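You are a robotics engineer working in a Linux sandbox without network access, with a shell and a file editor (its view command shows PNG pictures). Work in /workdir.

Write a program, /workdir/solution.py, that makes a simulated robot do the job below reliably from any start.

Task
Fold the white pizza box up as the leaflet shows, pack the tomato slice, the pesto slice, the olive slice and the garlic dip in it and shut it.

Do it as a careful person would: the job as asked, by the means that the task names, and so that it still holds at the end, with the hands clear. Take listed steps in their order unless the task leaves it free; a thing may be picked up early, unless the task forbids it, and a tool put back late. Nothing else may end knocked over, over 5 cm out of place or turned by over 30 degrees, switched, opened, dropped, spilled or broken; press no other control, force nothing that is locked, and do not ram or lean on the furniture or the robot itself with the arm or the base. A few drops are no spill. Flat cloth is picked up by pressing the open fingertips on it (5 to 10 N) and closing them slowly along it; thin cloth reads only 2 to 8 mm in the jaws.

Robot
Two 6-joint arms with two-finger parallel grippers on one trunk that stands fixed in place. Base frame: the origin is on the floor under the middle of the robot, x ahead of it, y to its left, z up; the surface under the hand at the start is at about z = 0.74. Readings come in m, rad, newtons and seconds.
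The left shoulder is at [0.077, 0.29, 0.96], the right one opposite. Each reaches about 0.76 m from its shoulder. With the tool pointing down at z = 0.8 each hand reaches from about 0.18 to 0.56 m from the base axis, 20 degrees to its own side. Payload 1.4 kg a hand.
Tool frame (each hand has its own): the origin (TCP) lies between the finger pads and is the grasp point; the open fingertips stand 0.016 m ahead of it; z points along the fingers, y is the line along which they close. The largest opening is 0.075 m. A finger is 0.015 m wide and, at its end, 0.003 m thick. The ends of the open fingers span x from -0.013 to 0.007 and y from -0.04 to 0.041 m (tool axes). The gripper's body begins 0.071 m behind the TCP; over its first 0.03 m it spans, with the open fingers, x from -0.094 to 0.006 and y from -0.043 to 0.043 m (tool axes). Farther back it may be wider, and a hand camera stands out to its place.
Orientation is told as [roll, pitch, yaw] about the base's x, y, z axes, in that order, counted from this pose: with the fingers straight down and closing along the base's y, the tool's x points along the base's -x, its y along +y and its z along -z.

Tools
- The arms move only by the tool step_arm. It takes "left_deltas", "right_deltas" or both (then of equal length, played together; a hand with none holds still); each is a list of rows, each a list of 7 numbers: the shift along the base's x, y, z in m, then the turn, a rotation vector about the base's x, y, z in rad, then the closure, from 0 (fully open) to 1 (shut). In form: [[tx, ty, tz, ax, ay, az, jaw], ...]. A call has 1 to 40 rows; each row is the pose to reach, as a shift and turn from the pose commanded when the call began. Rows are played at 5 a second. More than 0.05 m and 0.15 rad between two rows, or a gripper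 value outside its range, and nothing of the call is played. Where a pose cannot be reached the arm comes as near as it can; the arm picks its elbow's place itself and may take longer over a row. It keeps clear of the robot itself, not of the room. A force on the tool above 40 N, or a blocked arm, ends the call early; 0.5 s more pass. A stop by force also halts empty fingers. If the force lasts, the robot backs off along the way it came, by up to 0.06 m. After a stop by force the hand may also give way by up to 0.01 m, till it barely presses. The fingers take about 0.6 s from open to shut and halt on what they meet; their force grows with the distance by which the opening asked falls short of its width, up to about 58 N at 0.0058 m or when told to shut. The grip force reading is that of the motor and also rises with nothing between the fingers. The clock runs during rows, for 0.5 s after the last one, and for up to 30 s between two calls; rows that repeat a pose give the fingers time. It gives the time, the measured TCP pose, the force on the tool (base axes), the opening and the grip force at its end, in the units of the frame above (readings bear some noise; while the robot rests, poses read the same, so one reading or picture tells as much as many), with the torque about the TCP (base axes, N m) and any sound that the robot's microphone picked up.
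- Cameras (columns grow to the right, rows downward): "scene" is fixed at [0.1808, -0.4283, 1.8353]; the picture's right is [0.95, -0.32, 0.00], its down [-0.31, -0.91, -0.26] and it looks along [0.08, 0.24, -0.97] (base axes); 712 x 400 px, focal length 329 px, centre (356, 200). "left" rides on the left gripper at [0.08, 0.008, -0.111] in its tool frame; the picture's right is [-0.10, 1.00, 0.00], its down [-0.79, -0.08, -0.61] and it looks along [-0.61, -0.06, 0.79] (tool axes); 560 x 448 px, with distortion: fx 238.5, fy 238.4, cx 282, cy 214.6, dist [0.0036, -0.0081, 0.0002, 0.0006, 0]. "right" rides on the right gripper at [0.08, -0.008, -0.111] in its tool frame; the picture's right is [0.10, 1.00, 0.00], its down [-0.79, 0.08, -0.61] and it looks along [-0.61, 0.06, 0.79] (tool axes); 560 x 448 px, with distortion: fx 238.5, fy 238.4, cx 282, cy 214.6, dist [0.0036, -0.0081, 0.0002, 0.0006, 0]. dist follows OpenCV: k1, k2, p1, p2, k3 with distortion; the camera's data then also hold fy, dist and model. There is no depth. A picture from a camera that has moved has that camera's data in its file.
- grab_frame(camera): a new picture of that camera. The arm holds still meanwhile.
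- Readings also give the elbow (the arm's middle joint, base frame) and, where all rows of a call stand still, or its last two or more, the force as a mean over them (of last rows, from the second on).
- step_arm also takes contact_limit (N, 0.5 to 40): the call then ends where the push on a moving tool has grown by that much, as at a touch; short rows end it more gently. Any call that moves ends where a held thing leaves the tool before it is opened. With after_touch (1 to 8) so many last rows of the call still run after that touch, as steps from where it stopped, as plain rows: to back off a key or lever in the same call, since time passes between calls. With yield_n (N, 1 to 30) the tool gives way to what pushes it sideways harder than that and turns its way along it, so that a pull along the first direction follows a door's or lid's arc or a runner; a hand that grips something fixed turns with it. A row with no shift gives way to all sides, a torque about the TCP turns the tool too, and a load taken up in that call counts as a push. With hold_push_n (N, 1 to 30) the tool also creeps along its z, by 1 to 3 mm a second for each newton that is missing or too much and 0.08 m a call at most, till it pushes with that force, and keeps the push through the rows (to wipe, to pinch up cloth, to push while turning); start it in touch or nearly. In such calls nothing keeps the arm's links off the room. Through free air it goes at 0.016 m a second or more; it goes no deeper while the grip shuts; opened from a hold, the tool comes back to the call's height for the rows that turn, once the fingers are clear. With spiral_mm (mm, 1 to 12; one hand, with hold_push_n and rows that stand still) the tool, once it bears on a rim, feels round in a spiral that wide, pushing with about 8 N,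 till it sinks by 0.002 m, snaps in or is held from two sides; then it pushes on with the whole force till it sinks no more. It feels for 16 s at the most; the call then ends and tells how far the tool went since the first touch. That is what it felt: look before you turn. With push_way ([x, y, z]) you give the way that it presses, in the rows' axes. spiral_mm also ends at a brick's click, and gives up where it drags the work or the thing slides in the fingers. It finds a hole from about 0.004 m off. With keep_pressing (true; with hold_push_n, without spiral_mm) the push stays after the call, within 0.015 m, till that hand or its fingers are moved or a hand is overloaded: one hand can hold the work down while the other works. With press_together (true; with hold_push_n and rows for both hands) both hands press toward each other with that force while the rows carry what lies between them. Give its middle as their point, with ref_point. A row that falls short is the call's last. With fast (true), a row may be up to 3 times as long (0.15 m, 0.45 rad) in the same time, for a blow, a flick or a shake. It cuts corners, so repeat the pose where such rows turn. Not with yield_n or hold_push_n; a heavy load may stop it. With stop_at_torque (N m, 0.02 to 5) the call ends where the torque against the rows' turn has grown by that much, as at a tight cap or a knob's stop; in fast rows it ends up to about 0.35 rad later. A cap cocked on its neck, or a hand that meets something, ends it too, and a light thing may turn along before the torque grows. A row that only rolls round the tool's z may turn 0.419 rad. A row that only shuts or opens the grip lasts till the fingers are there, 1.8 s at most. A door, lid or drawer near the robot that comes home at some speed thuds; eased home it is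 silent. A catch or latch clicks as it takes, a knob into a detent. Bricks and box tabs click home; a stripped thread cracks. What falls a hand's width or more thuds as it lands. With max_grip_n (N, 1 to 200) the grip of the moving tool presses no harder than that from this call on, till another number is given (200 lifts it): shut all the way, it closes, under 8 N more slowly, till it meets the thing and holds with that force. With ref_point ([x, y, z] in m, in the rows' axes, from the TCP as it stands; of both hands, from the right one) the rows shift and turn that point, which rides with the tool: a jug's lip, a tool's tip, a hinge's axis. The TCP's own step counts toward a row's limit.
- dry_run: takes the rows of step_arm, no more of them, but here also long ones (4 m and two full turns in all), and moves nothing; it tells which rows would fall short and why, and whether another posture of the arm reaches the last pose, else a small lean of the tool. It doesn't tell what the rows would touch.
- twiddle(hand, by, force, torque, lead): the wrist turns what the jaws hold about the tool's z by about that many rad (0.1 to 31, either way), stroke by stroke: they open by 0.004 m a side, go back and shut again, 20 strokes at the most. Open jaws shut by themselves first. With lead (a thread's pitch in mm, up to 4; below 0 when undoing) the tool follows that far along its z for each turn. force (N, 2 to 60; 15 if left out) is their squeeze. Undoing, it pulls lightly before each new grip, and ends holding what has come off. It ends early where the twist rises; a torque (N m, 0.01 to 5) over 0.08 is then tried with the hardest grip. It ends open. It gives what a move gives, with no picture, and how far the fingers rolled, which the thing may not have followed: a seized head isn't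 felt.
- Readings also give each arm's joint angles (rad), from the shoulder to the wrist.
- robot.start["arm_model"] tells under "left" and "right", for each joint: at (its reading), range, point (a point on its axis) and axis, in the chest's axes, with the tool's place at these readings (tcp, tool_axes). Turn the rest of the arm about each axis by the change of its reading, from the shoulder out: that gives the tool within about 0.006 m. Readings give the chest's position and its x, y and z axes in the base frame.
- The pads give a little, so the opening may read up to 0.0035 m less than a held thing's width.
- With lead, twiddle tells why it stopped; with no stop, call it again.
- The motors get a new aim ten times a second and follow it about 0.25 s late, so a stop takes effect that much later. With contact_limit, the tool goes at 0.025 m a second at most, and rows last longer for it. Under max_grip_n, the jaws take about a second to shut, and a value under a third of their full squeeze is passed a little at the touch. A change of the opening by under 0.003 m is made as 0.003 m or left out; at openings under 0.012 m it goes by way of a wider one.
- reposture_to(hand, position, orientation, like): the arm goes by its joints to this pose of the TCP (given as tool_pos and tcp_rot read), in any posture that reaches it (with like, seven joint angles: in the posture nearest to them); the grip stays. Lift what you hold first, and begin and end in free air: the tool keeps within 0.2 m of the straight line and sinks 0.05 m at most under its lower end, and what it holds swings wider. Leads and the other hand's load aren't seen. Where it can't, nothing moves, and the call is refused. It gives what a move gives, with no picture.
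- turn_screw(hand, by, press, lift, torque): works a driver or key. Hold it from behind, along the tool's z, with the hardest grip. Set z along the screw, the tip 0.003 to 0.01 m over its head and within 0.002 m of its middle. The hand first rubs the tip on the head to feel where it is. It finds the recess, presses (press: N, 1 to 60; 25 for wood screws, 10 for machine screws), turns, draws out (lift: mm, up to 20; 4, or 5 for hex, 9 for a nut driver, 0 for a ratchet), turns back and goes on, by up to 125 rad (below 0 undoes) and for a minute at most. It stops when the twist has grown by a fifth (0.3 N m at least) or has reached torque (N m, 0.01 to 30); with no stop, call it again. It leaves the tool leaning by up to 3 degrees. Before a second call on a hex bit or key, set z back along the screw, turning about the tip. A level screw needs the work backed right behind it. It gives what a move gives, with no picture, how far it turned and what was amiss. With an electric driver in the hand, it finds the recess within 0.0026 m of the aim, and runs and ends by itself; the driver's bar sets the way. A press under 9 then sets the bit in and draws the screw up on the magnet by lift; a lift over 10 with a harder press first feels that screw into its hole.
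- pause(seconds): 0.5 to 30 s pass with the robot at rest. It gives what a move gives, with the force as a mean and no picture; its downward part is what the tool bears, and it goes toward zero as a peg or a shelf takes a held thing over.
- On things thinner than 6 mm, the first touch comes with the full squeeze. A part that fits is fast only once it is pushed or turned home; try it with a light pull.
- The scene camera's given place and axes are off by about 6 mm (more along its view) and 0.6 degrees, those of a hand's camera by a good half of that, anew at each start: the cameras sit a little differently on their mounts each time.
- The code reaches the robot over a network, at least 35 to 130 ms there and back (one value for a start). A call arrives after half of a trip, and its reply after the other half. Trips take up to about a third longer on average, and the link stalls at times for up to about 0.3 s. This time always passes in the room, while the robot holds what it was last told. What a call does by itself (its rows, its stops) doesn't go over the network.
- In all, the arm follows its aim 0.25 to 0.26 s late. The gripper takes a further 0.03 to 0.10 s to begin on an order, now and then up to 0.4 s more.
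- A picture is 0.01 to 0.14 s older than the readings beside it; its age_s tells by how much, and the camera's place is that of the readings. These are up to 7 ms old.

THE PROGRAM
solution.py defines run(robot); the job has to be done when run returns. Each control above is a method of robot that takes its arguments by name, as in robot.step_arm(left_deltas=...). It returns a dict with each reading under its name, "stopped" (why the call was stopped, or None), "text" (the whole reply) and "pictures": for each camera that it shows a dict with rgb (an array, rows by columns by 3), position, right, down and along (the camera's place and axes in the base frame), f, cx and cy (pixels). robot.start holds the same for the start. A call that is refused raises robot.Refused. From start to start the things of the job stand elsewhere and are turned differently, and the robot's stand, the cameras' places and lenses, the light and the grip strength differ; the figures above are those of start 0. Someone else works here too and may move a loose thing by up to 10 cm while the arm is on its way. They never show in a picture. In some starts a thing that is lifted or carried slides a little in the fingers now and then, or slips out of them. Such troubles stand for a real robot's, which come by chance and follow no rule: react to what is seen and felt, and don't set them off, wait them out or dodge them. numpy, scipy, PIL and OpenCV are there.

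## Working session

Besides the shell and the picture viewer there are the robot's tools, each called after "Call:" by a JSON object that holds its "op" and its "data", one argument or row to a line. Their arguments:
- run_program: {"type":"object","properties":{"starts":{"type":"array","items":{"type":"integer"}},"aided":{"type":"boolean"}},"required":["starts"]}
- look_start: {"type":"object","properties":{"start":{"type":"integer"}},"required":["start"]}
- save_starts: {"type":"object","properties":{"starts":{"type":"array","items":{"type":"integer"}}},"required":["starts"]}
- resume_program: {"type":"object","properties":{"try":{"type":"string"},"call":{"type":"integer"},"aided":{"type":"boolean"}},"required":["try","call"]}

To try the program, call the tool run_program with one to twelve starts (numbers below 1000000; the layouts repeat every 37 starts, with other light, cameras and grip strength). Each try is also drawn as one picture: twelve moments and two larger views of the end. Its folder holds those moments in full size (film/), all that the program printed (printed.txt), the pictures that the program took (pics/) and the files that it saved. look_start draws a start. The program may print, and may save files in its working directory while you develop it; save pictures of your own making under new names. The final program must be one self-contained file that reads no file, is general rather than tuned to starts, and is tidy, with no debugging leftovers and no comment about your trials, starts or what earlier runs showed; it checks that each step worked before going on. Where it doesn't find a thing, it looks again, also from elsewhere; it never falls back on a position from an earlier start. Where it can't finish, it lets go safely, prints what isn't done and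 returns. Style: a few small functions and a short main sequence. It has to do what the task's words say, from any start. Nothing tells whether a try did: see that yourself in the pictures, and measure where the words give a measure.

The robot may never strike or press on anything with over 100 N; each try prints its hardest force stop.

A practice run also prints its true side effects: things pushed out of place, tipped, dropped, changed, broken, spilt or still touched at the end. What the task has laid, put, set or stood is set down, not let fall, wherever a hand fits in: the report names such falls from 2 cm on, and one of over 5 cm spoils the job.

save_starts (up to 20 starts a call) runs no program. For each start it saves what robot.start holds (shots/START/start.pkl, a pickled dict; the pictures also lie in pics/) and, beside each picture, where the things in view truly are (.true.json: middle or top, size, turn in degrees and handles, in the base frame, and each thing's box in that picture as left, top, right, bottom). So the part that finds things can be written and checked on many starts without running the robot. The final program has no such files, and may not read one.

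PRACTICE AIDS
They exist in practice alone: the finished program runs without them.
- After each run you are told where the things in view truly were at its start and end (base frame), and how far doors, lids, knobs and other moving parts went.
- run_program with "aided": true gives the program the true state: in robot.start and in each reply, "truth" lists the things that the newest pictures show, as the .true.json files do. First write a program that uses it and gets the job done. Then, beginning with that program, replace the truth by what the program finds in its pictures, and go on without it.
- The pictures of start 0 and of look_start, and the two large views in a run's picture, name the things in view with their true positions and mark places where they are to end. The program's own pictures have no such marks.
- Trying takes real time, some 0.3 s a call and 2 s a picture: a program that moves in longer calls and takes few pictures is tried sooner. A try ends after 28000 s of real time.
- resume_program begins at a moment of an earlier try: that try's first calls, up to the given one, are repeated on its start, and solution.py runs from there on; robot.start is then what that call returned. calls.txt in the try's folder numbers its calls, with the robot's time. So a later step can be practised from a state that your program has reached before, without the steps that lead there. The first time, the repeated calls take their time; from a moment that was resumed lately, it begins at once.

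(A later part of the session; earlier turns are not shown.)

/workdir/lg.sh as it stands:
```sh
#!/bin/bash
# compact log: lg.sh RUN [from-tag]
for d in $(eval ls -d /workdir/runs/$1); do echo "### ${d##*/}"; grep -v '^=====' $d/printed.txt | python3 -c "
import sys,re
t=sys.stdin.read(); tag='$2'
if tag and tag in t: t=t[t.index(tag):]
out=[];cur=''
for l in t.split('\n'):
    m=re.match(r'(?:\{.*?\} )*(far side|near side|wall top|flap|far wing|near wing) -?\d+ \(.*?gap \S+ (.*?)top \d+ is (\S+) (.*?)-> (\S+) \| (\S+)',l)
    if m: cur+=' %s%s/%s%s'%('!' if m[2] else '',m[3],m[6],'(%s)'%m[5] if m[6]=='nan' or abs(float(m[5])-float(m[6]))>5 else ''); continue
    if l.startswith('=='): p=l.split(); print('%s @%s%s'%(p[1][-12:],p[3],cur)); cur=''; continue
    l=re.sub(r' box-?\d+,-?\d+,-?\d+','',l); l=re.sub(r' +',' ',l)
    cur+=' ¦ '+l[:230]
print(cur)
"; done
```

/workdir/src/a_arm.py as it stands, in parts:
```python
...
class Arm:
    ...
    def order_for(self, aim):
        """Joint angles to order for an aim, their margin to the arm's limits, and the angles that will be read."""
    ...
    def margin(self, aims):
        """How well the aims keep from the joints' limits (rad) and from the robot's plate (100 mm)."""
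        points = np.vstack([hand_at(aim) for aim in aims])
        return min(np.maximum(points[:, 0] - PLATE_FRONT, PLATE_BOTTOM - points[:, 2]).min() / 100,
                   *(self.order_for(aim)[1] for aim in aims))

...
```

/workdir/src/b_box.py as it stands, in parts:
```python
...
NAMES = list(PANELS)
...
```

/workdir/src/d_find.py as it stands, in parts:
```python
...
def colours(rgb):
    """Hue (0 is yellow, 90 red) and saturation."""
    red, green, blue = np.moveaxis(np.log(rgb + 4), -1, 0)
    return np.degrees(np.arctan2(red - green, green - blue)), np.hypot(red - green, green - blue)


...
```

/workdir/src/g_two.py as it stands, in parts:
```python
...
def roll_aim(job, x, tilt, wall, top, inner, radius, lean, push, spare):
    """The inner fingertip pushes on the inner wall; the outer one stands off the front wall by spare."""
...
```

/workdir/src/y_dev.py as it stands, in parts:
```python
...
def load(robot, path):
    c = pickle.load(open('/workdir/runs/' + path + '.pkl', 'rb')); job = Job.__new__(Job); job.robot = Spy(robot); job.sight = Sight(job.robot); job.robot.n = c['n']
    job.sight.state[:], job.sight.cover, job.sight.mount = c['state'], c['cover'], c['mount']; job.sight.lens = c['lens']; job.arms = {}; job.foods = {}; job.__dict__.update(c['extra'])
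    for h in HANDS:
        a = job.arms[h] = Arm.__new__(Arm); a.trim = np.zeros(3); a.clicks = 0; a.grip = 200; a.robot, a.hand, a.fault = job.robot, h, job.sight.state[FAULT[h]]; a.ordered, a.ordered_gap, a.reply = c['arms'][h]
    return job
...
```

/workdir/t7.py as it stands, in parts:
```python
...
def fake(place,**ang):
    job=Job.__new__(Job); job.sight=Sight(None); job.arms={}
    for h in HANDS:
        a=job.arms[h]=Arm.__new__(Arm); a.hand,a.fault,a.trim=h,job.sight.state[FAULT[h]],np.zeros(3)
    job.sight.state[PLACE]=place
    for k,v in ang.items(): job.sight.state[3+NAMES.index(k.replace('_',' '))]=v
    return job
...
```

```bash
cd /workdir; cp solution.py v/sol_072.py; ./lg.sh '072_start{0,10,15,1}' "== packolive" | cut -c1-1000; ./lg.sh '072_start{11,17}' | cut -c1-600
```

```text
### 072_start0
packolives @633
 ¦ {see 636 l 150/233 [-0.1 2.4 1.2] wall top 78+11} hold 4.1 [! 641 32 (right hand): the force on the tool passed its limit at 47 N ] tucked | nan 40 80 78 82 g0/0 F-1,-3,5  ¦ [! 645 5 (right hand): the force on the tool passed its limit at 46 N ] push 4 | 90 40 80 76 82 g0/0 F0,-1,3  ¦ [! 646 5 (right hand): the force on the tool passed its limit at 48 N ] push 10 | 90 40 80 76 82 g0/0 F0,-2,5  ¦ [! 647 5 (right hand): the force on the tool passed its limit at 55 N ] push 18 | 91 40 80 75 83 g0/1 F-2,-2,7  ¦ [! 648 5 (right hand): the force on the tool passed its limit at 44 N ] push 5 | 90 40 80 75 83 g0/1 F-1,-2,8  ¦ [! 649 8 (right hand): the force on the tool passed its limit at 51 N ] seek right 1/138 -> 44/363 [ 45.1 110.7 -2.7] ¦ {see 655 r 1/138 [-65.1 -88.6 -15.8] wall top 75+13 back wall 48+42 lid 21+69 far wing 74+16} seek right 5/154 -> 44/460 [48.8 79.8 1.2] ¦ {see 660 r 5/154 [-65.1 -88.6 -15.8] wall top 75+13 back wall 41+49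 lid 18+72 far wing 74+16} seek right 13/281 
### 072_start1
packolives @589
shut_lid @609 ¦ hold 3.1 tucked | nan 84 96 88 88 g0/40 F1,1,2  ¦ push 4 | nan 92 89 88 88 g0/40 F-2,0,2  ¦ push 10 | nan 92 89 88 88 g0/40 F1,0,7  ¦ push 18 | nan 92 89 88 88 g0/40 F1,0,18  ¦ push 5 | nan 92 89 88 88 g0/40 F0,-2,2  ¦ -> 93 | 90 92 89 88 88 g75/0 F-2,1,1 
 ¦ 
### 072_start10
packolives @632
 ¦ hold 1.7 [! 641 32 (right hand): the force on the tool passed its limit at 54 N ] tucked | nan 40 79 80 79 g0/0 F-2,-6,12  ¦ [! 645 5 (right hand): the force on the tool passed its limit at 47 N ] push 4 | 90 39 79 78 78 g0/0 F0,0,0  ¦ [! 646 6 (right hand): the force on the tool passed its limit at 49 N ] push 10 | 90 40 79 77 77 g0/0 F0,-2,6  ¦ [! 647 5 (right hand): the force on the tool passed its limit at 55 N ] push 18 | 90 40 79 77 76 g0/1 F-1,-3,7  ¦ [! 648 6 (right hand): the force on the tool passed its limit at 52 N ] push 5 | 90 39 79 76 76 g0/0 F0,0,3  ¦ [! 649 8 (right hand): the force on the tool passed its limit at 46 N ] seek right 9/246 -> 97/344 [ 31.9 123.7 -7.1] ¦ {see 655 r 9/246 [ -39.2 -112.1 8.3] back wall 47+43 lid 20+70 flap 79+11 far wing 76+14 near wing 75+15} seek right 18/182 -> 2/61 [ 50.8 -96. 0.2] ¦ {see 659 r 18/182 [ -39.2 -112.1 8.3] back wall 42+48 lid 19+71 flap 79+11 far wing 76+14 near wing 75+15} seek right 0/154 -> 13/174 [ 23.8 -54.9 -3. ]
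### 072_start15
packolives @617
 ¦ {see 620 l 154/205 [-12.3 5.7 0.9] wall top 78+10} hold 3.9 [! 625 32 (right hand): the force on the tool passed its limit at 49 N ] tucked | nan 40 81 75 83 g10/0 F-3,-6,12  ¦ [! 629 8 (right hand): the force on the tool passed its limit at 44 N ] push 4 | 90 40 80 73 83 g0/0 F-1,-1,3  ¦ push 10 | 91 40 80 73 83 g0/0 F0,-10,27  ¦ push 18 | 83 24 80 73 83 g0/0 F0,-2,3  ¦ push 5 | 78 23 80 73 83 g0/0 F1,-1,0  ¦  seek right 20/196 -> 44/243 [ 22. 136.6 -3.9] ¦ {see 639 r 20/196 [ -22.3 -130.3 4.9] wall top 78+10 back wall 42+48 lid 19+71 far wing 73+17} seek right 9/150 -> 76/356 [ 4.8 119.1 -3.7] ¦ {see 644 r 9/150 [ 81.7 -238.3 -18.1] wall top 78+10 back wall 30+60 lid 20+70 far wing 73+17} seek right 0/223 -> 19/306 [-52. 97. 2.4] ¦ {see 649 r 0/223 [ 83.7 -269.3 -16.1] wall top 78+10 lid 18+72 far wing 73+17} MISHAP the box is not to be seen | g75/0 F-1,-1,0  ¦  seek right 1/185 -> 1/77 [-101. 30.6 0.4] ¦ {see 654 r 1/185 [ 86.7 -283.3 -15.1] wall top 78+10 lid 19+71 far wing 73+1
### 072_start11
 ¦ pes 0.14 moved [-1.6 1.3] err [-8.4 -3.2] pes -0.13 moved [-1.1 -1.1] err [-9.5 -4.4] pes 0.12 moved [-0.1 -1.7] err [-8.5 -3.4] pes -0.15 moved [-1.4 -2.4] err [-9.9 -5.8] pes 0.12 moved [-1.1 -3. ] err [-9.3 -5.3] pes -0.13 move ¦ pes 0.10 moved [ 0.2 -0.3] err [-8.3 -3.2] pes -0.14 moved [-1.4 -0.9] err [-9.8 -4.1] pes 0.10 moved [-1.4 -3.1] err [-9.2 -4.4] pes -0.16 moved [-0.6 -0.9] err [-9.8 -5.4] pes 0.11 moved [ 0.2 -2.1] err [-8.8 -4.3] pes -0.16 mov ¦ pes 0.09 moved [-1. -3.2] err [-9.3 -5.5] pes -0.13 moved [-0.6 0.4] err [-9.9 -5.2] pes 0.09 moved [-0.3 -1.6] err [-8.9 -3.9] pes
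### 072_start17
 ¦ oli 0.10 moved [ 0.6 -0.2] err [-3.5 3.6] oli -0.03 moved [2.3 0.9] err [-1.2 4.5] oli 0.10 moved [-1.5 1.4] err [-2.7 4.7] oli -0.02 moved [ 1.1 -0.8] err [-1.7 3.9] oli 0.10 moved [-1.7 1.7] err [-2.8 5. ] oli -0.02 moved [1.7 0 ¦ oli -0.01 moved [-1.6 0.2] err [-1.6 5.2] oli -0.01 moved [-1.1 1.2] err [-1.5 5.4] oli -0.01 moved [-0.5 1.4] err [-1.7 5.3] oli -0.01 moved [0.1 1.6] err [-1.6 5.5] oli -0.01 moved [-0.9 0.7] err [-1.9 5.1] oli -0.00 moved [-0.2 ¦ oli -0.00 moved [-0.6 0.2] err [-1.3 5.6] oli -0.00 moved [-0.2 1. ] err [-1.2 5.3] oli 0.00 moved [-0.3 1.4] err [-1.3 5.5] oli -0
```

```bash
cd /workdir; for s in 0 10 15 1 2 4 9; do ./lg.sh 072_start$s "== fold_back_ears" | grep -E 'wing|flap|raise_lid|shut_lid|^#' | sed 's/¦ shifted[^¦]*¦*//; s/g[0-9]*\/[0-9]* F[-0-9,]*//g' | cut -c1-260; done; python3 - <<'E'
import glob,cv2,numpy as np
ims=[]
for r in ('11','17'):
    fs=sorted(glob.glob(f'runs/072_start{r}/pics/*_left.png'))[-8:-5]
    ims.append(np.hstack([cv2.imread(f) for f in fs]))
cv2.imwrite('v/m.png',cv2.resize(np.vstack(ims),None,fx=.75,fy=.75,interpolation=cv2.INTER_AREA))
E
```

```text
### 072_start0
creaseflap @406 46/18 72/37 131/77 136/81
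raise_lid @550 ¦ {see 534 l 120/178 [-0.1 3. 0.4] wall top 78+11} hold 2.1 {see 540 r 49/84 [-0.2 2.9 0.4] wall top 78+11} up [ 1.3 -19.9 7.3] | nan 14 47   ¦ {see 550 r 321/593 [-0.1 3.9 1.3] wall top 78+11} -> 20 -1 | 20 -2 80  
 ¦ {see 636 l 150/233 [-0.1 2.4 1.2] wall top 78+11} hold 4.1 [! 641 32 (right hand): the force on the tool passed its limit at 47 N ] tucked | nan 40 80 78 82   ¦ [! 645 5 (right hand): the force on the tool passed its limit at 46 N ] push 4 | 90 40 80 76 82 
### 072_start10
creaseflap @425 49/20 74/41 134/79
raise_lid @563  hold -1.1 up [ 0.1 -15.7 10.6] | nan 14 45   ¦ -> 21 -1 | 22 -2 79  
 ¦ hold 1.7 [! 641 32 (right hand): the force on the tool passed its limit at 54 N ] tucked | nan 40 79 80 79   ¦ [! 645 5 (right hand): the force on the tool passed its limit at 47 N ] push 4 | 90 39 79 78 78   ¦ [! 646 6 (right hand): the force on the tool p
### 072_start15
creaseflap @353 47/19 82/46 129/76 138/82
raise_lid @522 ¦ {see 498 r 33/58 [-10.5 6.6 1.3] wall top 78+10} {see 505 r 152/360 [-11.1 3.9 1.4] wall top 78+10} shifted [387.9 -91.1 2.4] |   ¦ {see 508 l 109/158 [-11.4 4.3 1.4] wall top 78+10} hold 1.9 {see 513 r 50/77 [-11.6 4.3 1.4] wall top 78+10} up
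 ¦ {see 620 l 154/205 [-12.3 5.7 0.9] wall top 78+10} hold 3.9 [! 625 32 (right hand): the force on the tool passed its limit at 49 N ] tucked | nan 40 81 75 83   ¦ [! 629 8 (right hand): the force on the tool passed its limit at 44 N ] push 4 | 90 40 80 73 83
### 072_start1
creaseflap @352 47/18 78/43 136/81
raise_lid @525 ¦ hold 1.4 up [ -0.6 -17. 10.1] | nan 14 46   ¦ -> 21 -0 | 22 -2 81  
shut_lid @609 ¦ hold 3.1 tucked | nan 84 96 88 88   ¦ push 4 | nan 92 89 88 88   ¦ push 10 | nan 92 89 88 88   ¦ push 18 | nan 92 89 88 88   ¦ push 5 | nan 92 89 88 88   ¦ -> 93 | 90 92 89 88 88  
### 072_start2
creaseflap @696 49/20 !44/42 134/79
raise_lid @838 ¦ hold 2.0 up [ 2.7 -16. 9.5] | nan 14 46   ¦ -> 21 -0 | 22 -2 79  
shut_lid @938 ¦ hold 2.2 tucked | nan 82 95 88 88   ¦ push 4 | nan 91 89 88 88   ¦ push 10 | nan 92 89 88 88   ¦ push 18 | nan 92 89 88 88   ¦ push 5 | nan 92 88 88 88   ¦ -> 93 | 90 92 88 88 88  
### 072_start4
creaseflap @362 48/19 85/46 132/76 134/78
raise_lid @521 ¦ hold 1.0 up [ 0.8 -19.7 8.1] | nan 13 48   ¦ -> 22 -2 | 22 -2 78  
shut_lid @607 ¦ hold 3.9 tucked | nan 85 96 88 88   ¦ push 4 | nan 91 89 88 88   ¦ push 10 | nan 92 89 88 88   ¦ push 18 | nan 92 89 88 88   ¦ push 5 | nan 92 89 88 88   ¦ -> 93 | 91 92 nan 88 88  
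### 072_start9
creaseflap @398 47/19 84/40 133/79 136/81
raise_lid @571 ¦ hold 1.2 up [ 0.7 -17.8 9.7] | nan 14 47   ¦ -> 20 -0 | 21 -2 81  
shut_lid @669 ¦ hold 3.1 tucked | nan 82 94 88 88   ¦ push 4 | nan 92 89 88 88   ¦ push 10 | nan 92 88 88 88   ¦ push 18 | nan 92 88 88 88   ¦ push 5 | nan 92 88 88 88   ¦ -> 93 | 90 92 88 88 88  
```

View /workdir/v/m.png

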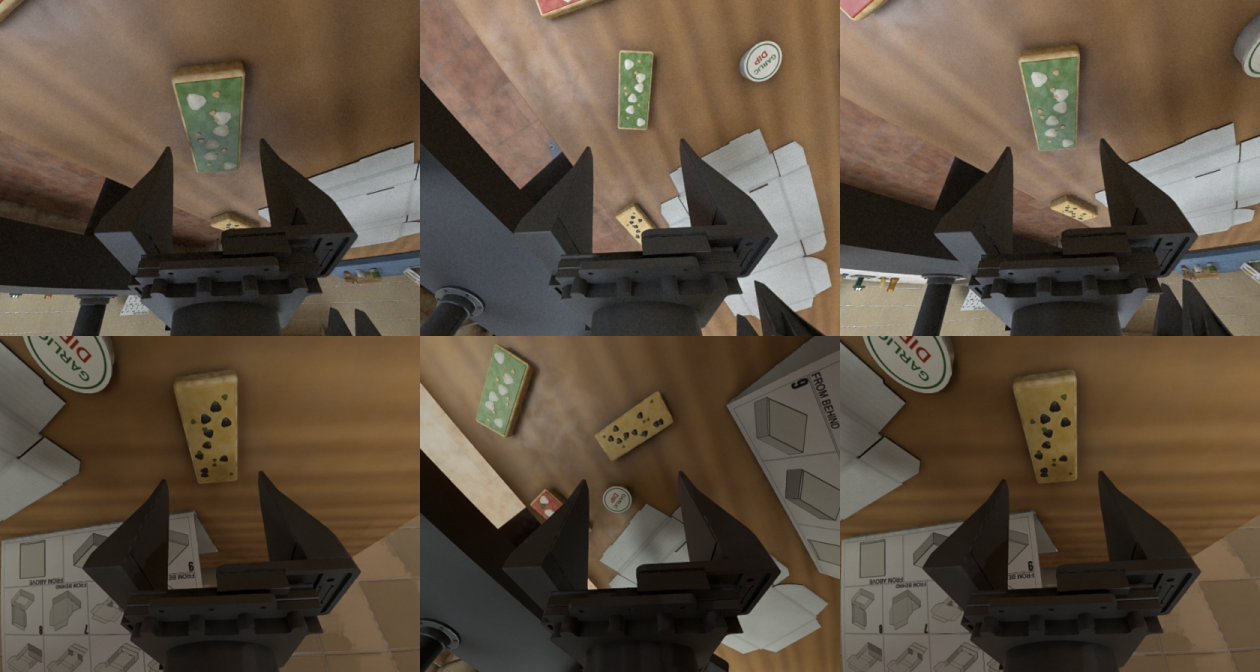

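```bash
cd /workdir; python3 - <<'E'
from t7 import *
np.set_printoptions(precision=2,suppress=True)
f=sorted(glob.glob('runs/072_start17/pics/*_left.png'))[-8]
im=cv2.GaussianBlur(cv2.imread(f)[...,::-1].astype(np.float32),(0,0),.7); h,r=colours(im)
hues,richness=colours(im[::4,::4]); print('wood',np.median(hues[(richness > 0.3) & (abs(hues - 35) < 11)]))
for n,(x,y) in dict(top=(255,85),top2=(300,85),low=(265,185),side=(275,58),wood=(210,120),wood2=(350,120),wood3=(290,215)).items(): print(n,im[y-3:y+3,x-3:x+3].mean((0,1)),h[y-3:y+3,x-3:x+3].mean().round(1),r[y-3:y+3,x-3:x+3].mean().round(2))
E
for s in 0 10 15 1 2 4 9; do ./lg.sh 072_start$s "== creaseflap" | sed -n '3,4p' | sed 's/{[^}]*}//g; s/¦ shifted[^¦]*¦*//; s/g[0-9]*\/[0-9]* F[-0-9,]*//g' | cut -c1-160; done;  ./lg.sh '072_start{3,14,6}' "== fold_front_earnear" | sed 's/{[^}]*}//g; s/F[-0-9,]* //g'| cut -c1-1000
```

```text
wood 32.500866
top [107.98  87.58  48.07] 19.6 0.6
top2 [89.78 79.94 40.2 ] 8.4 0.67
low [85.84 64.46 32.13] 23.1 0.7
side [108.88  91.5   61.99] 24.3 0.4
wood [73.95 51.33 28.07] 32.2 0.64
wood2 [96.17 70.43 41.04] 30.6 0.58
wood3 [68.14 46.06 25.57] 34.8 0.64
creasefarwin @470 18/18 !34/34 121/69 133/79 138/82
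creasenearwi @531 ¦   shifted [385.2 -89.8 2.4] |   46/19 78/43 135/80 138/83
creasefarwin @479 46/20 72/36 129/76 139/83
creasenearwi @531 9/9 54/27 102/57 137/81
creasefarwin @432 0/0 0/0 4/4 60/31 111/63 137/81
creasenearwi @496 17/17 !35/35 126/75 134/79 140/84
creasefarwin @432 1/1 1/1 50/20 !38/38 132/76 140/83
creasenearwi @508 5/5 54/27 100/57 132/78 134/79 144/86
creasefarwin @748 12/12 70/38 130/76 139/83
creasenearwi @821 
creasefarwin @426 6/6 !27/27 96/54 132/78 138/82
creasenearwi @503 2/2 3/3 !25/25 98/55 130/77 137/81
creasefarwin @490 0/0 7/7 !29/29 106/60 131/76 137/80 142/85
creasenearwi @554 8/8 66/36 136/80 137/82 144/86
### 072_start14
ront_earnear @384
 ¦ hold 0.1 FORCED -> [49, 18, 63] | 49 21 60 g75/0  ¦ MISHAP the front wall's tabs do not lock | g75/0  ¦ hold 0.6 lift | 66 17 100 g53/54  ¦ lift | 66 16 90 g52/57  ¦ lift | 64 18 90 g52/56  ¦ lift | 63 19 90 g52/57  ¦ lift | 66 15 90 g52/57  ¦ lift | 64 18 90 g52/57  ¦ lift | 64 17 90 g52/57  ¦ lift | 64 17 91 g53/57  ¦ lift | 65 17 90 g52/57  ¦ lift | 65 17 90 g52/57  ¦ clicks 0 | 62 27 82 g58/1  ¦  -> [32, 25, 70] | 49 21 60 g75/0  ¦ MISHAP the front wall's tabs do not lock | g75/0  ¦ hold 0.7  lift | 66 16 98 g53/54  ¦ lift | 66 16 89 g52/57  ¦ lift | 64 19 90 g53/56  ¦ lift | 65 18 90 g53/57  ¦ lift | 64 17 90 g52/57  ¦ lift | 65 17 90 g52/57  ¦ lift | 64 18 90 g52/57  ¦ lift | 65 18 90 g52/57  ¦ lift | 65 18 90 g52/57  ¦ lift | 64 18 91 g52/57  ¦ clicks 0 | 62 27 83 g58/0  ¦  -> [49, 11, 71] | 49 21 60 g75/0  ¦ MISHAP the front wall's tabs do not lock ¦ 
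### 072_start3
ront_earnear @247
 ¦ hold -0.3 FORCED  -> [38, 117, 67] | 49 49 34 g73/0  ¦ MISHAP the front wall's tabs do not lock | g73/0  ¦    shifted [393.3 -90.4 1.2 ¦  hold 0.3  lift | 74 10 110 g52/51  ¦ lift | 68 17 90 g52/52  ¦ lift | 65 20 90 g52/52  ¦ lift | 66 19 89 g52/52  ¦ lift | 65 20 90 g52/52  ¦ lift | 64 19 90 g53/52  ¦ lift | 64 19 90 g52/51  ¦ lift | 64 21 89 g52/52  ¦ lift | 65 20 89 g52/51  ¦ lift | 63 21 89 g52/52  ¦ clicks 0 | 60 43 69 g58/0  ¦ -> [54, 34, 59] | 49 39 60 g75/0  ¦ MISHAP the front wall's tabs do not lock | g75/0  ¦ hold -0.1 lift | 77 3 117 g50/49  ¦ lift | 62 20 90 g52/52  ¦ lift | 62 20 89 g52/52  ¦ lift | 61 21 89 g52/52  ¦ lift | 64 17 88 g52/51  ¦ lift | 62 21 89 g52/52  ¦ lift | 61 21 89 g52/52  ¦ lift | 61 21 90 g52/52  ¦ lift | 61 21 89 g53/52  ¦ lift | 60 22 88 g53/52  ¦ clicks 0 | 56 36 78 g58/1  ¦ -> [50, 33, 65] | 49 31 68 g75/0  ¦ MISHAP the front wall's tabs do not lock | g75/0  ¦  hold 0.4  [! 376 20 (left hand): LEFT] seek right 36/230 -> 232/299 [10.5 14.9 -2.8
### 072_start6
ront_earnear @308
 ¦ hold -1.3 MISHAP the left arm does not reach [336. -16. 766.] | g3/0  ¦ shifted [386.1 -93.2 2.2] | g75/0  ¦ hold -1.0 lift | 91 55 123 g8/39  ¦ [! 355 2 (left hand): the force on the tool passed its limit at 43 N ] lift | 90 58 121 g8/40  ¦ lift | 90 59 120 g8/34  ¦ lift | 90 60 119 g8/54  ¦ [! 375 heard: click, click] clicks 2 | 90 92 89 g10/0  ¦ [! 381 right hand out of reach, approached as far as the arm can: row 21 (row 21: joint 4 at its end (1 is at the shoulder); short by 0.007 m and 0.052 rad)] MISHAP the right arm falls short of its aim | g69/0  ¦  seek right 152/410 -> 198/418 [-10.2 2. 1.9] ¦ hold 0.9 lift | 90 90 91 g9/33  ¦ lift | 90 88 92 g9/54  ¦ lift | 90 86 94 g9/54  ¦ lift | 90 86 94 g9/54  ¦ lift | 90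 86 94 g9/54  ¦ lift | 90 86 94 g9/54  ¦ lift | 90 86 94 g9/54  ¦ lift | 90 86 94 g9/54  ¦ lift | 90 86 94 g9/54  ¦ lift | 90 86 94 g9/54  ¦ clicks 0 | 90 86 93 g14/0  ¦  seek right 62/164 -> 59/253 [-10. 55.6 1.3] ¦  -> [96, 28, 50] | 90 86 93 g75/0  ¦ MISHAP the fr
```

```bash
cd /workdir; python3 - <<'E'
from t7 import *
for r in (0,10,15,1,2,4,9):
    out=[]
    for f in sorted(glob.glob(f'runs/072_start{r}/fit_*.pkl')):
        d=pickle.load(open(f,'rb')); t=dict(zip(NAMES,d[5]))
        if t['near wing']>70 and t['lid']<10: out.append('%s: %.1f %.1f s%.1f %.1f'%(f[-7:-4],t['far wing'],t['near wing'],t['far side'],t['near side']))
    print(r,out[0],'|',out[-5],'|',out[-1])
E
python3 - <<'E'
from t7 import *
np.set_printoptions(precision=0,suppress=True)
keys=[(0,0,8,5,5,42,43,2,-30),(-20,3,45,13,12,38,40,4,-20),(-45,12,90,20,30,37,30,5,10),(-55, 20, 90, 25, 75, 37, 22, 7, 2), (-58, 26, 90, 30, 115, 36, 6, 7, 0), (-58, 26, 90, 55, 120, 34, 0, 0, -1)]
for place in ((386,-92,2),(374,-92,2),(398,-92,2),(386,-104,2),(386,-92,5.5),(386,-92,-1.5)):
    job=fake(place); a=job.arms['left']
    print(place,[ '%.2f'%a.margin([roll_aim(job,*k)]) for k in keys], np.degrees(a.order_for(roll_aim(job,*keys[4]))[0]), '%.2f'%a.order_for(roll_aim(job,*keys[4]))[1])
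E
grep -a -o 'shifted[^|]*|[^=]*box[-0-9,]*' runs/072_start6/printed.txt | head -3; grep -a -B1 'does not reach' runs/072_start6/printed.txt | cut -c1-200
```

```text
0 517: 81.9 79.7 s89.5 88.7 | 540: 81.8 82.5 s89.5 88.7 | 636: nan 82.5 s89.5 88.6
10 531: 82.5 80.9 s89.3 89.4 | 563: 82.5 80.8 s89.9 89.4 | 635: nan 80.8 s89.9 89.4
15 470: 80.5 74.6 s88.6 88.7 | 496: 80.5 83.5 s88.6 88.6 | 620: nan 83.4 s90.8 88.6
1 482: 82.7 77.6 s89.1 89.3 | 525: 82.7 86.1 s89.1 89.3 | 592: nan 86.1 s89.1 89.3
2 795: 82.4 73.1 s89.2 89.4 | 821: 82.3 84.7 s89.1 89.4 | 921: nan 84.7 s89.1 89.3
4 490: 81.6 76.6 s88.7 88.8 | 511: nan 81.3 s88.7 88.7 | 590: nan 81.3 s88.7 88.7
9 528: 84.4 80.2 s89.2 89.6 | 603: nan 85.6 s89.2 89.5 | 652: nan 85.6 s89.2 89.5
(386, -92, 2) ['0.78', '0.79', '0.71', '0.69', '0.25', '0.13'] [-37.  66.  58.  71. -22. -38.] 0.25
(374, -92, 2) ['0.78', '0.67', '0.59', '0.70', '0.30', '0.19'] [-38.  63.  63.  67. -22. -39.] 0.30
(398, -92, 2) ['0.78', '0.82', '0.83', '0.65', '0.19', '0.06'] [-36.  69.  52.  74. -22. -37.] 0.19
(386, -104, 2) ['0.78', '0.79', '0.71', '0.69', '0.22', '0.09'] [-38.  68.  54.  72. -22. -39.] 0.22
(386, -92, 5.5) ['0.73', '0.63', '0.62', '0.73', '0.32', '0.20'] [-37.  63.  63.  67. -23. -42.] 0.32
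(386, -92, -1.5) ['0.76', '0.80', '0.82', '0.62', '0.18', '0.06'] [-37.  69.  52.  74. -21. -34.] 0.18
shifted [389.4 -95.4   2.1] | g73/0 F1,0,0 box382,-88,3
shifted [386.1 -93.2   2.2] | g75/0 F2,0,1 box379,-86,3
near side 44 (-25, -1, -20) lev -1.9 gap 62/69 top 154 is 140 -> 81 | 83 g75/0 F0,0,1 box433,-116,20 
near side 81 (-25, -1, -20) lev -2.1 gap 55/60 MISHAP the right arm does not reach [ 396. -109.  741.] | g55/0 F-4,-2,19 box433,-116,20 
--
== fold_front_earnear call 308 t 794
hold -1.3 MISHAP the left arm does not reach [336. -16. 766.] | g3/0 F0,-1,27 box389,-91,2 
```

```bash
cd /workdir; ls; wc -l src/*; cat mk.sh; cat src/a_arm.py
```

```text
__pycache__
base.py
cal1.py
cal2.py
cal3.py
cal4.py
dev.py
e1.py
e2.py
e3.py
e4.py
e5.py
e6.py
e7.py
e8.py
e9.py
ed.py
flat.py
geo0.py
kin.py
lay.py
lg.sh
mk.sh
mont.py
mount.py
ov.py
p.sh
pics
prim.py
rect.py
runs
shots
smoke.py
solution.py
src
src_old1
src_old2
st1.py
start0
t1.py
t10.py
t11.py
t12.py
t13.py
t14.py
t15.py
t16.py
t17.py
t18.py
t19.py
t2.py
t20.py
t21.py
t22.py
t23.py
t3.py
t4.py
t5.py
t6.py
t7.py
t8.py
t9.py
v
x0.py
x1.py
x2.py
x3.py
  232 src/a_arm.py
   97 src/b_box.py
  269 src/c_see.py
  123 src/d_find.py
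  196 src/e_job.py
  159 src/f_fold.py
  219 src/g_two.py
  220 src/h_food.py
   55 src/m_main.py
   59 src/y_dev.py
 1629 total
#!/bin/bash
cat /workdir/src/[a-w]_*.py /workdir/src/y_dev.py /workdir/$1 > /workdir/solution.py && python3 -m py_compile /workdir/solution.py
"""Folds the pizza box, packs the three slices and the dip, and shuts the lid.

Lengths are in mm, angles in degrees unless named otherwise, forces in N.
The box frame has its origin under the middle of the floor panel, Y toward the
front wall and X to the side that is farther from the robot.
"""
from collections import namedtuple
from contextlib import suppress

import cv2
import numpy as np
from scipy.ndimage import map_coordinates
from scipy.spatial.distance import cdist
from scipy.spatial.transform import Rotation

X, Y, Z = np.eye(3)
TABLE = 740.0
HANDS = ("left", "right")
DOWN = np.diag([-1.0, 1.0, -1.0])


class Failed(Exception):
    """A step cannot be finished."""


def spin(vector):
    """Rotation matrix of a rotation vector in rad."""
    return cv2.Rodrigues(np.asarray(vector, float))[0]


def turn(axis, degrees):
    return spin(np.multiply(axis, np.radians(degrees)))


def between(start, end):
    """Rotation vector in rad that takes one orientation to another."""
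    return Rotation.from_matrix(end @ start.T).as_rotvec()


def sin(degrees):
    return np.sin(np.radians(degrees))


def cos(degrees):
    return np.cos(np.radians(degrees))


def unit(vector):
    return vector / (np.linalg.norm(vector, axis=-1, keepdims=True) + 1e-12)


# ---------------------------------------------------------------- the arms

SHOULDER = {"left": np.array([60.0, 300, 960]), "right": np.array([60.0, -300, 960])}
UPPER, FORE, WRIST, ELBOW_BEND = 264.0, 252.2, 74.0, 0.2403
WRIST_TO_TCP = np.array([44.0, 0, 166.3])
JOINT_LIMIT = np.array([2.5, 2.059, 3.054, 1.536, 1.536, 2.059])
STIFFNESS = np.array([360, 360, 360, 14, 14, 10]) * 1e3      # of the joints, N mm per rad
FLEX = np.array([0, 0.5, 1.2, 9, 9, 0]) * 1e-6               # bending the motors do not read, rad per N mm
TIP, OPEN, FULL_GRIP = 15.5, 75.0, 200
PLATE_FRONT, PLATE_BOTTOM = 180, 815                         # the room that the robot keeps round its own plate

# A place for the hand: tool point `at` is at `point` and pushes on what it touches with `push`.
Aim = namedtuple("Aim", "point rot gap at push", defaults=(OPEN, (0, 0, TIP), (0, 0, 0)))


def joints(hand, pos, rot):
    """Joint angles in rad for a TCP pose, and how far (rad) they keep from their limits."""
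    wrist = pos - rot @ WRIST_TO_TCP - SHOULDER[hand]
    azimuth = np.arctan2(wrist[1], wrist[0])
    local = spin(-azimuth * Z) @ rot
    pitch = np.arctan2(local[0, 2], local[2, 2]) % (2 * np.pi)
    side = np.arcsin(np.clip(local[1, 2], -1, 1))
    rest = (spin(pitch * Y) @ spin(-side * X)).T @ local
    out = np.hypot(*wrist[:2]) - 20 - WRIST * np.sin(pitch)
    up = wrist[2] - WRIST * np.cos(pitch)
    span = np.hypot(out, up)
    elbow = np.arccos(np.clip((span ** 2 - UPPER ** 2 - FORE ** 2) / (2 * UPPER * FORE), -1, 1))
    lift = np.arctan2(out, up) - np.arctan2(FORE * np.sin(elbow), UPPER + FORE * np.cos(elbow))
    q = np.array([azimuth, lift, elbow + ELBOW_BEND, pitch - lift - elbow - ELBOW_BEND, side,
                  np.arctan2(rest[1, 0], rest[0, 0])])
    return q, min((UPPER + FORE - span) / 100, *(JOINT_LIMIT - abs(q)))


def links(hand, q):
    """TCP pose, and a point on each joint's axis and its direction."""
    base = spin(q[0] * Z)
    shoulder = SHOULDER[hand] + base @ (20 * X)
    elbow = shoulder + base @ spin(q[1] * Y) @ (UPPER * Z)
    knuckle = elbow + base @ spin((q[1] + q[2] - ELBOW_BEND) * Y) @ (FORE * Z)
    pitched = base @ spin(q[1:4].sum() * Y)
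    wrist = knuckle + pitched @ (WRIST * Z)
    rot = pitched @ spin(-q[4] * X) @ spin(q[5] * Z)
    points = np.array([SHOULDER[hand], shoulder, elbow, knuckle, wrist, wrist])
    axes = np.array([Z, base @ Y, base @ Y, base @ Y, -pitched @ X, rot @ Z])
    return wrist + rot @ WRIST_TO_TCP, rot, points, axes


def torques(hand, q, point=(0, 0, 0), force=(0, 0, 0)):
    """Joint torques in N mm from the arm's weight, and from a force on the tool."""
    _, rot, points, axes = links(hand, q)

    def moments(place, load):
        return np.sum(np.cross(place - points, load) * axes, axis=1)

    masses = ((2, 1.5, points[1:3].mean(0)), (3, 1.5, points[2:4].mean(0)), (4, 0.4, points[4]),
              (5, 0.8, points[4] + rot @ (10, 0, 80)))
    weight = sum(moments(place, -9.8 * mass * Z) * (np.arange(6) < upto) for upto, mass, place in masses)
    return weight, moments(point, force)


def true_pose(hand, q, fault):
    """Where the TCP is when the motors read q; fault holds joint offsets, base tilt and a shift."""
    pos, rot, _, _ = links(hand, q + fault[:6] + FLEX * torques(hand, q)[0])
    tilt = spin(fault[6:9])
    return SHOULDER[hand] + tilt @ (pos - SHOULDER[hand]) + fault[9:12], tilt @ rot


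def hand_points(gap):
    """Points on the gripper and its camera, in the tool frame."""
    points = [(x, y, z) for x in np.linspace(-94, 6, 5) for y in (-45, 0, 45) for z in (-71, -101)]
    points += [(x, y, z) for x in (-73, -44, -15, 30) for y in (-25, 25) for z in (-130, -180)]
    points += [(x, y, z) for x in (65, 100) for y in (-22, 22) for z in (-105, -135)]
    for z, back, thick in ((0, -20, 7), (-22, -40, 13), (-39, -60, 19), (-54, -94, 24)):
        points += [(x, s * (gap / 2 + thick), z) for x in (back, back / 2, 6) for s in (1, -1)]
    return np.array(points, float)


def hand_at(aim):
    return aim.point + (hand_points(aim.gap) - aim.at) @ aim.rot.T


def arm_balls(hand, q, gap):
    """Centres and radii of balls that fill the arm and mark the hand."""
    pos, rot, points, _ = links(hand, q)
    spine = np.vstack([points[1:5], pos + rot @ (-44, 0, -110)])
    centres = np.vstack([np.linspace(a, b, count) for a, b, count in zip(spine, spine[1:], (8, 8, 3, 3))])
    fingers = pos + np.vstack([hand_points(gap), (0, 0, TIP)]) @ rot.T
    return np.vstack([centres, fingers]), np.r_[np.full(len(centres), 40), np.full(len(fingers), 5)]


def read_pose(reply, hand):
    return (np.multiply(reply[hand + "_tool_pos"], 1000),
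            Rotation.from_euler("xyz", reply[hand + "_tcp_rot"]).as_matrix() @ DOWN)


class Arm:
    """Moves one hand to true places, allowing for its faults and for the give of its joints."""

    def __init__(self, robot, hand, fault):
        self.robot, self.hand, self.fault = robot, hand, fault
        self.reply = robot.start
        self.ordered = read_pose(robot.start, hand)
        self.ordered_gap, self.grip, self.clicks = OPEN, FULL_GRIP, 0
        self.trim = np.zeros(3)      # what a close look showed the tool to be off by, here

    @property
    def gap(self):
        return self.reply[self.hand + "_finger_gap"] * 1000

    @property
    def force(self):
        return np.array(self.reply[self.hand + "_force"])

    def where(self, at=(0, 0, TIP)):
        """True place of a tool point, and the tool's orientation."""
        pos, rot = true_pose(self.hand, joints(self.hand, *read_pose(self.reply, self.hand))[0], self.fault)
        return pos + self.trim + rot @ at, rot

    def order_for(self, aim):
        """Joint angles to order for an aim, their margin to the arm's limits, and the angles that will be read."""
        tilt = spin(-self.fault[6:9])
        pos = aim.point - aim.rot @ aim.at - self.fault[9:12] - self.trim
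        q, margin = joints(self.hand, SHOULDER[self.hand] + tilt @ (pos - SHOULDER[self.hand]), tilt @ aim.rot)
        weight, load = torques(self.hand, q, aim.point, aim.push)
        read = q - self.fault[:6] - FLEX * (weight - load)
        order = read + load / STIFFNESS
        return order, min(margin, *(JOINT_LIMIT - abs(order)), order[2] - ELBOW_BEND - 0.1), read

    def miss(self, aim):
        """How far the tool point lies from its aim."""
        (pos, rot), (due, due_rot, _, _) = read_pose(self.reply, self.hand), links(self.hand, self.order_for(aim)[2])
        return pos - due + (rot - due_rot) @ aim.at

    def margin(self, aims):
        """How well the aims keep from the joints' limits (rad) and from the robot's plate (100 mm)."""
        points = np.vstack([hand_at(aim) for aim in aims])
        return min(np.maximum(points[:, 0] - PLATE_FRONT, PLATE_BOTTOM - points[:, 2]).min() / 100,
                   *(self.order_for(aim)[1] for aim in aims))

    def poses_to(self, start, q, speed):
        """Poses from start to the joint angles q: straight, or by the joints where the turn is large."""
        end, q0 = links(self.hand, q)[:2], joints(self.hand, *start)[0]
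        shift, swing = end[0] - start[0], between(start[1], end[1])
        if abs(q - q0)[[0, 4, 5]].max() > 0.6:
            count = int(max(abs(q - q0).sum() / 0.145, np.linalg.norm(shift) / 30)) + 1
            return [links(self.hand, q0 + (q - q0) * (i + 1) / count)[:2] for i in range(count)]
        count = int(max(np.linalg.norm(shift) * 5 / speed, np.linalg.norm(swing) / min(0.14, speed / 700))) + 1
        return [(start[0] + shift * (i + 1) / count, spin(swing * (i + 1) / count) @ start[1]) for i in range(count)]

    def move(self, aims, speed=220, wait=0.0, grip=None):
        """Goes through the aims at speed mm/s and rests wait seconds; False if it was stopped.

        A limit on the grip's force lasts till the fingers have been opened.
        """
        self.grip = grip or (self.grip if self.ordered_gap < 30 else FULL_GRIP)
        steps = [(self.ordered, self.ordered_gap)]
        for aim in aims:
            q, margin, _ = self.order_for(aim)
            if margin < 0:
                raise Failed(f"the {self.hand} arm does not reach {np.round(aim.point)}")
            poses = self.poses_to(steps[-1][0], q, speed)
            steps += zip(poses, np.linspace(steps[-1][1], aim.gap, len(poses) + 1)[1:])
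        steps = steps[1:] + steps[-1:] * round(wait * 5)
        return all(self.play(steps[i:i + 40]) for i in range(0, len(steps), 40))

    def play(self, steps):
        start = self.ordered
        rows = [np.r_[(pos - start[0]) / 1000, between(start[1], rot), np.clip(1 - gap / OPEN, 0, 1)].tolist()
                for (pos, rot), gap in steps]
        try:
            self.reply = self.robot.step_arm(**{self.hand + "_deltas": rows}, max_grip_n=self.grip)
        except self.robot.Refused as refusal:
            raise Failed(f"a move was refused: {refusal}") from refusal
        self.ordered, self.ordered_gap = steps[-1]
        self.clicks += str(self.reply.get("heard")).count("click")
        short = "out of reach" in self.reply["text"]
        if short or self.reply["stopped"]:
            self.ordered = read_pose(self.reply, self.hand)
        if short:
            raise Failed(f"the {self.hand} arm falls short of its aim")
        return not self.reply["stopped"]
```

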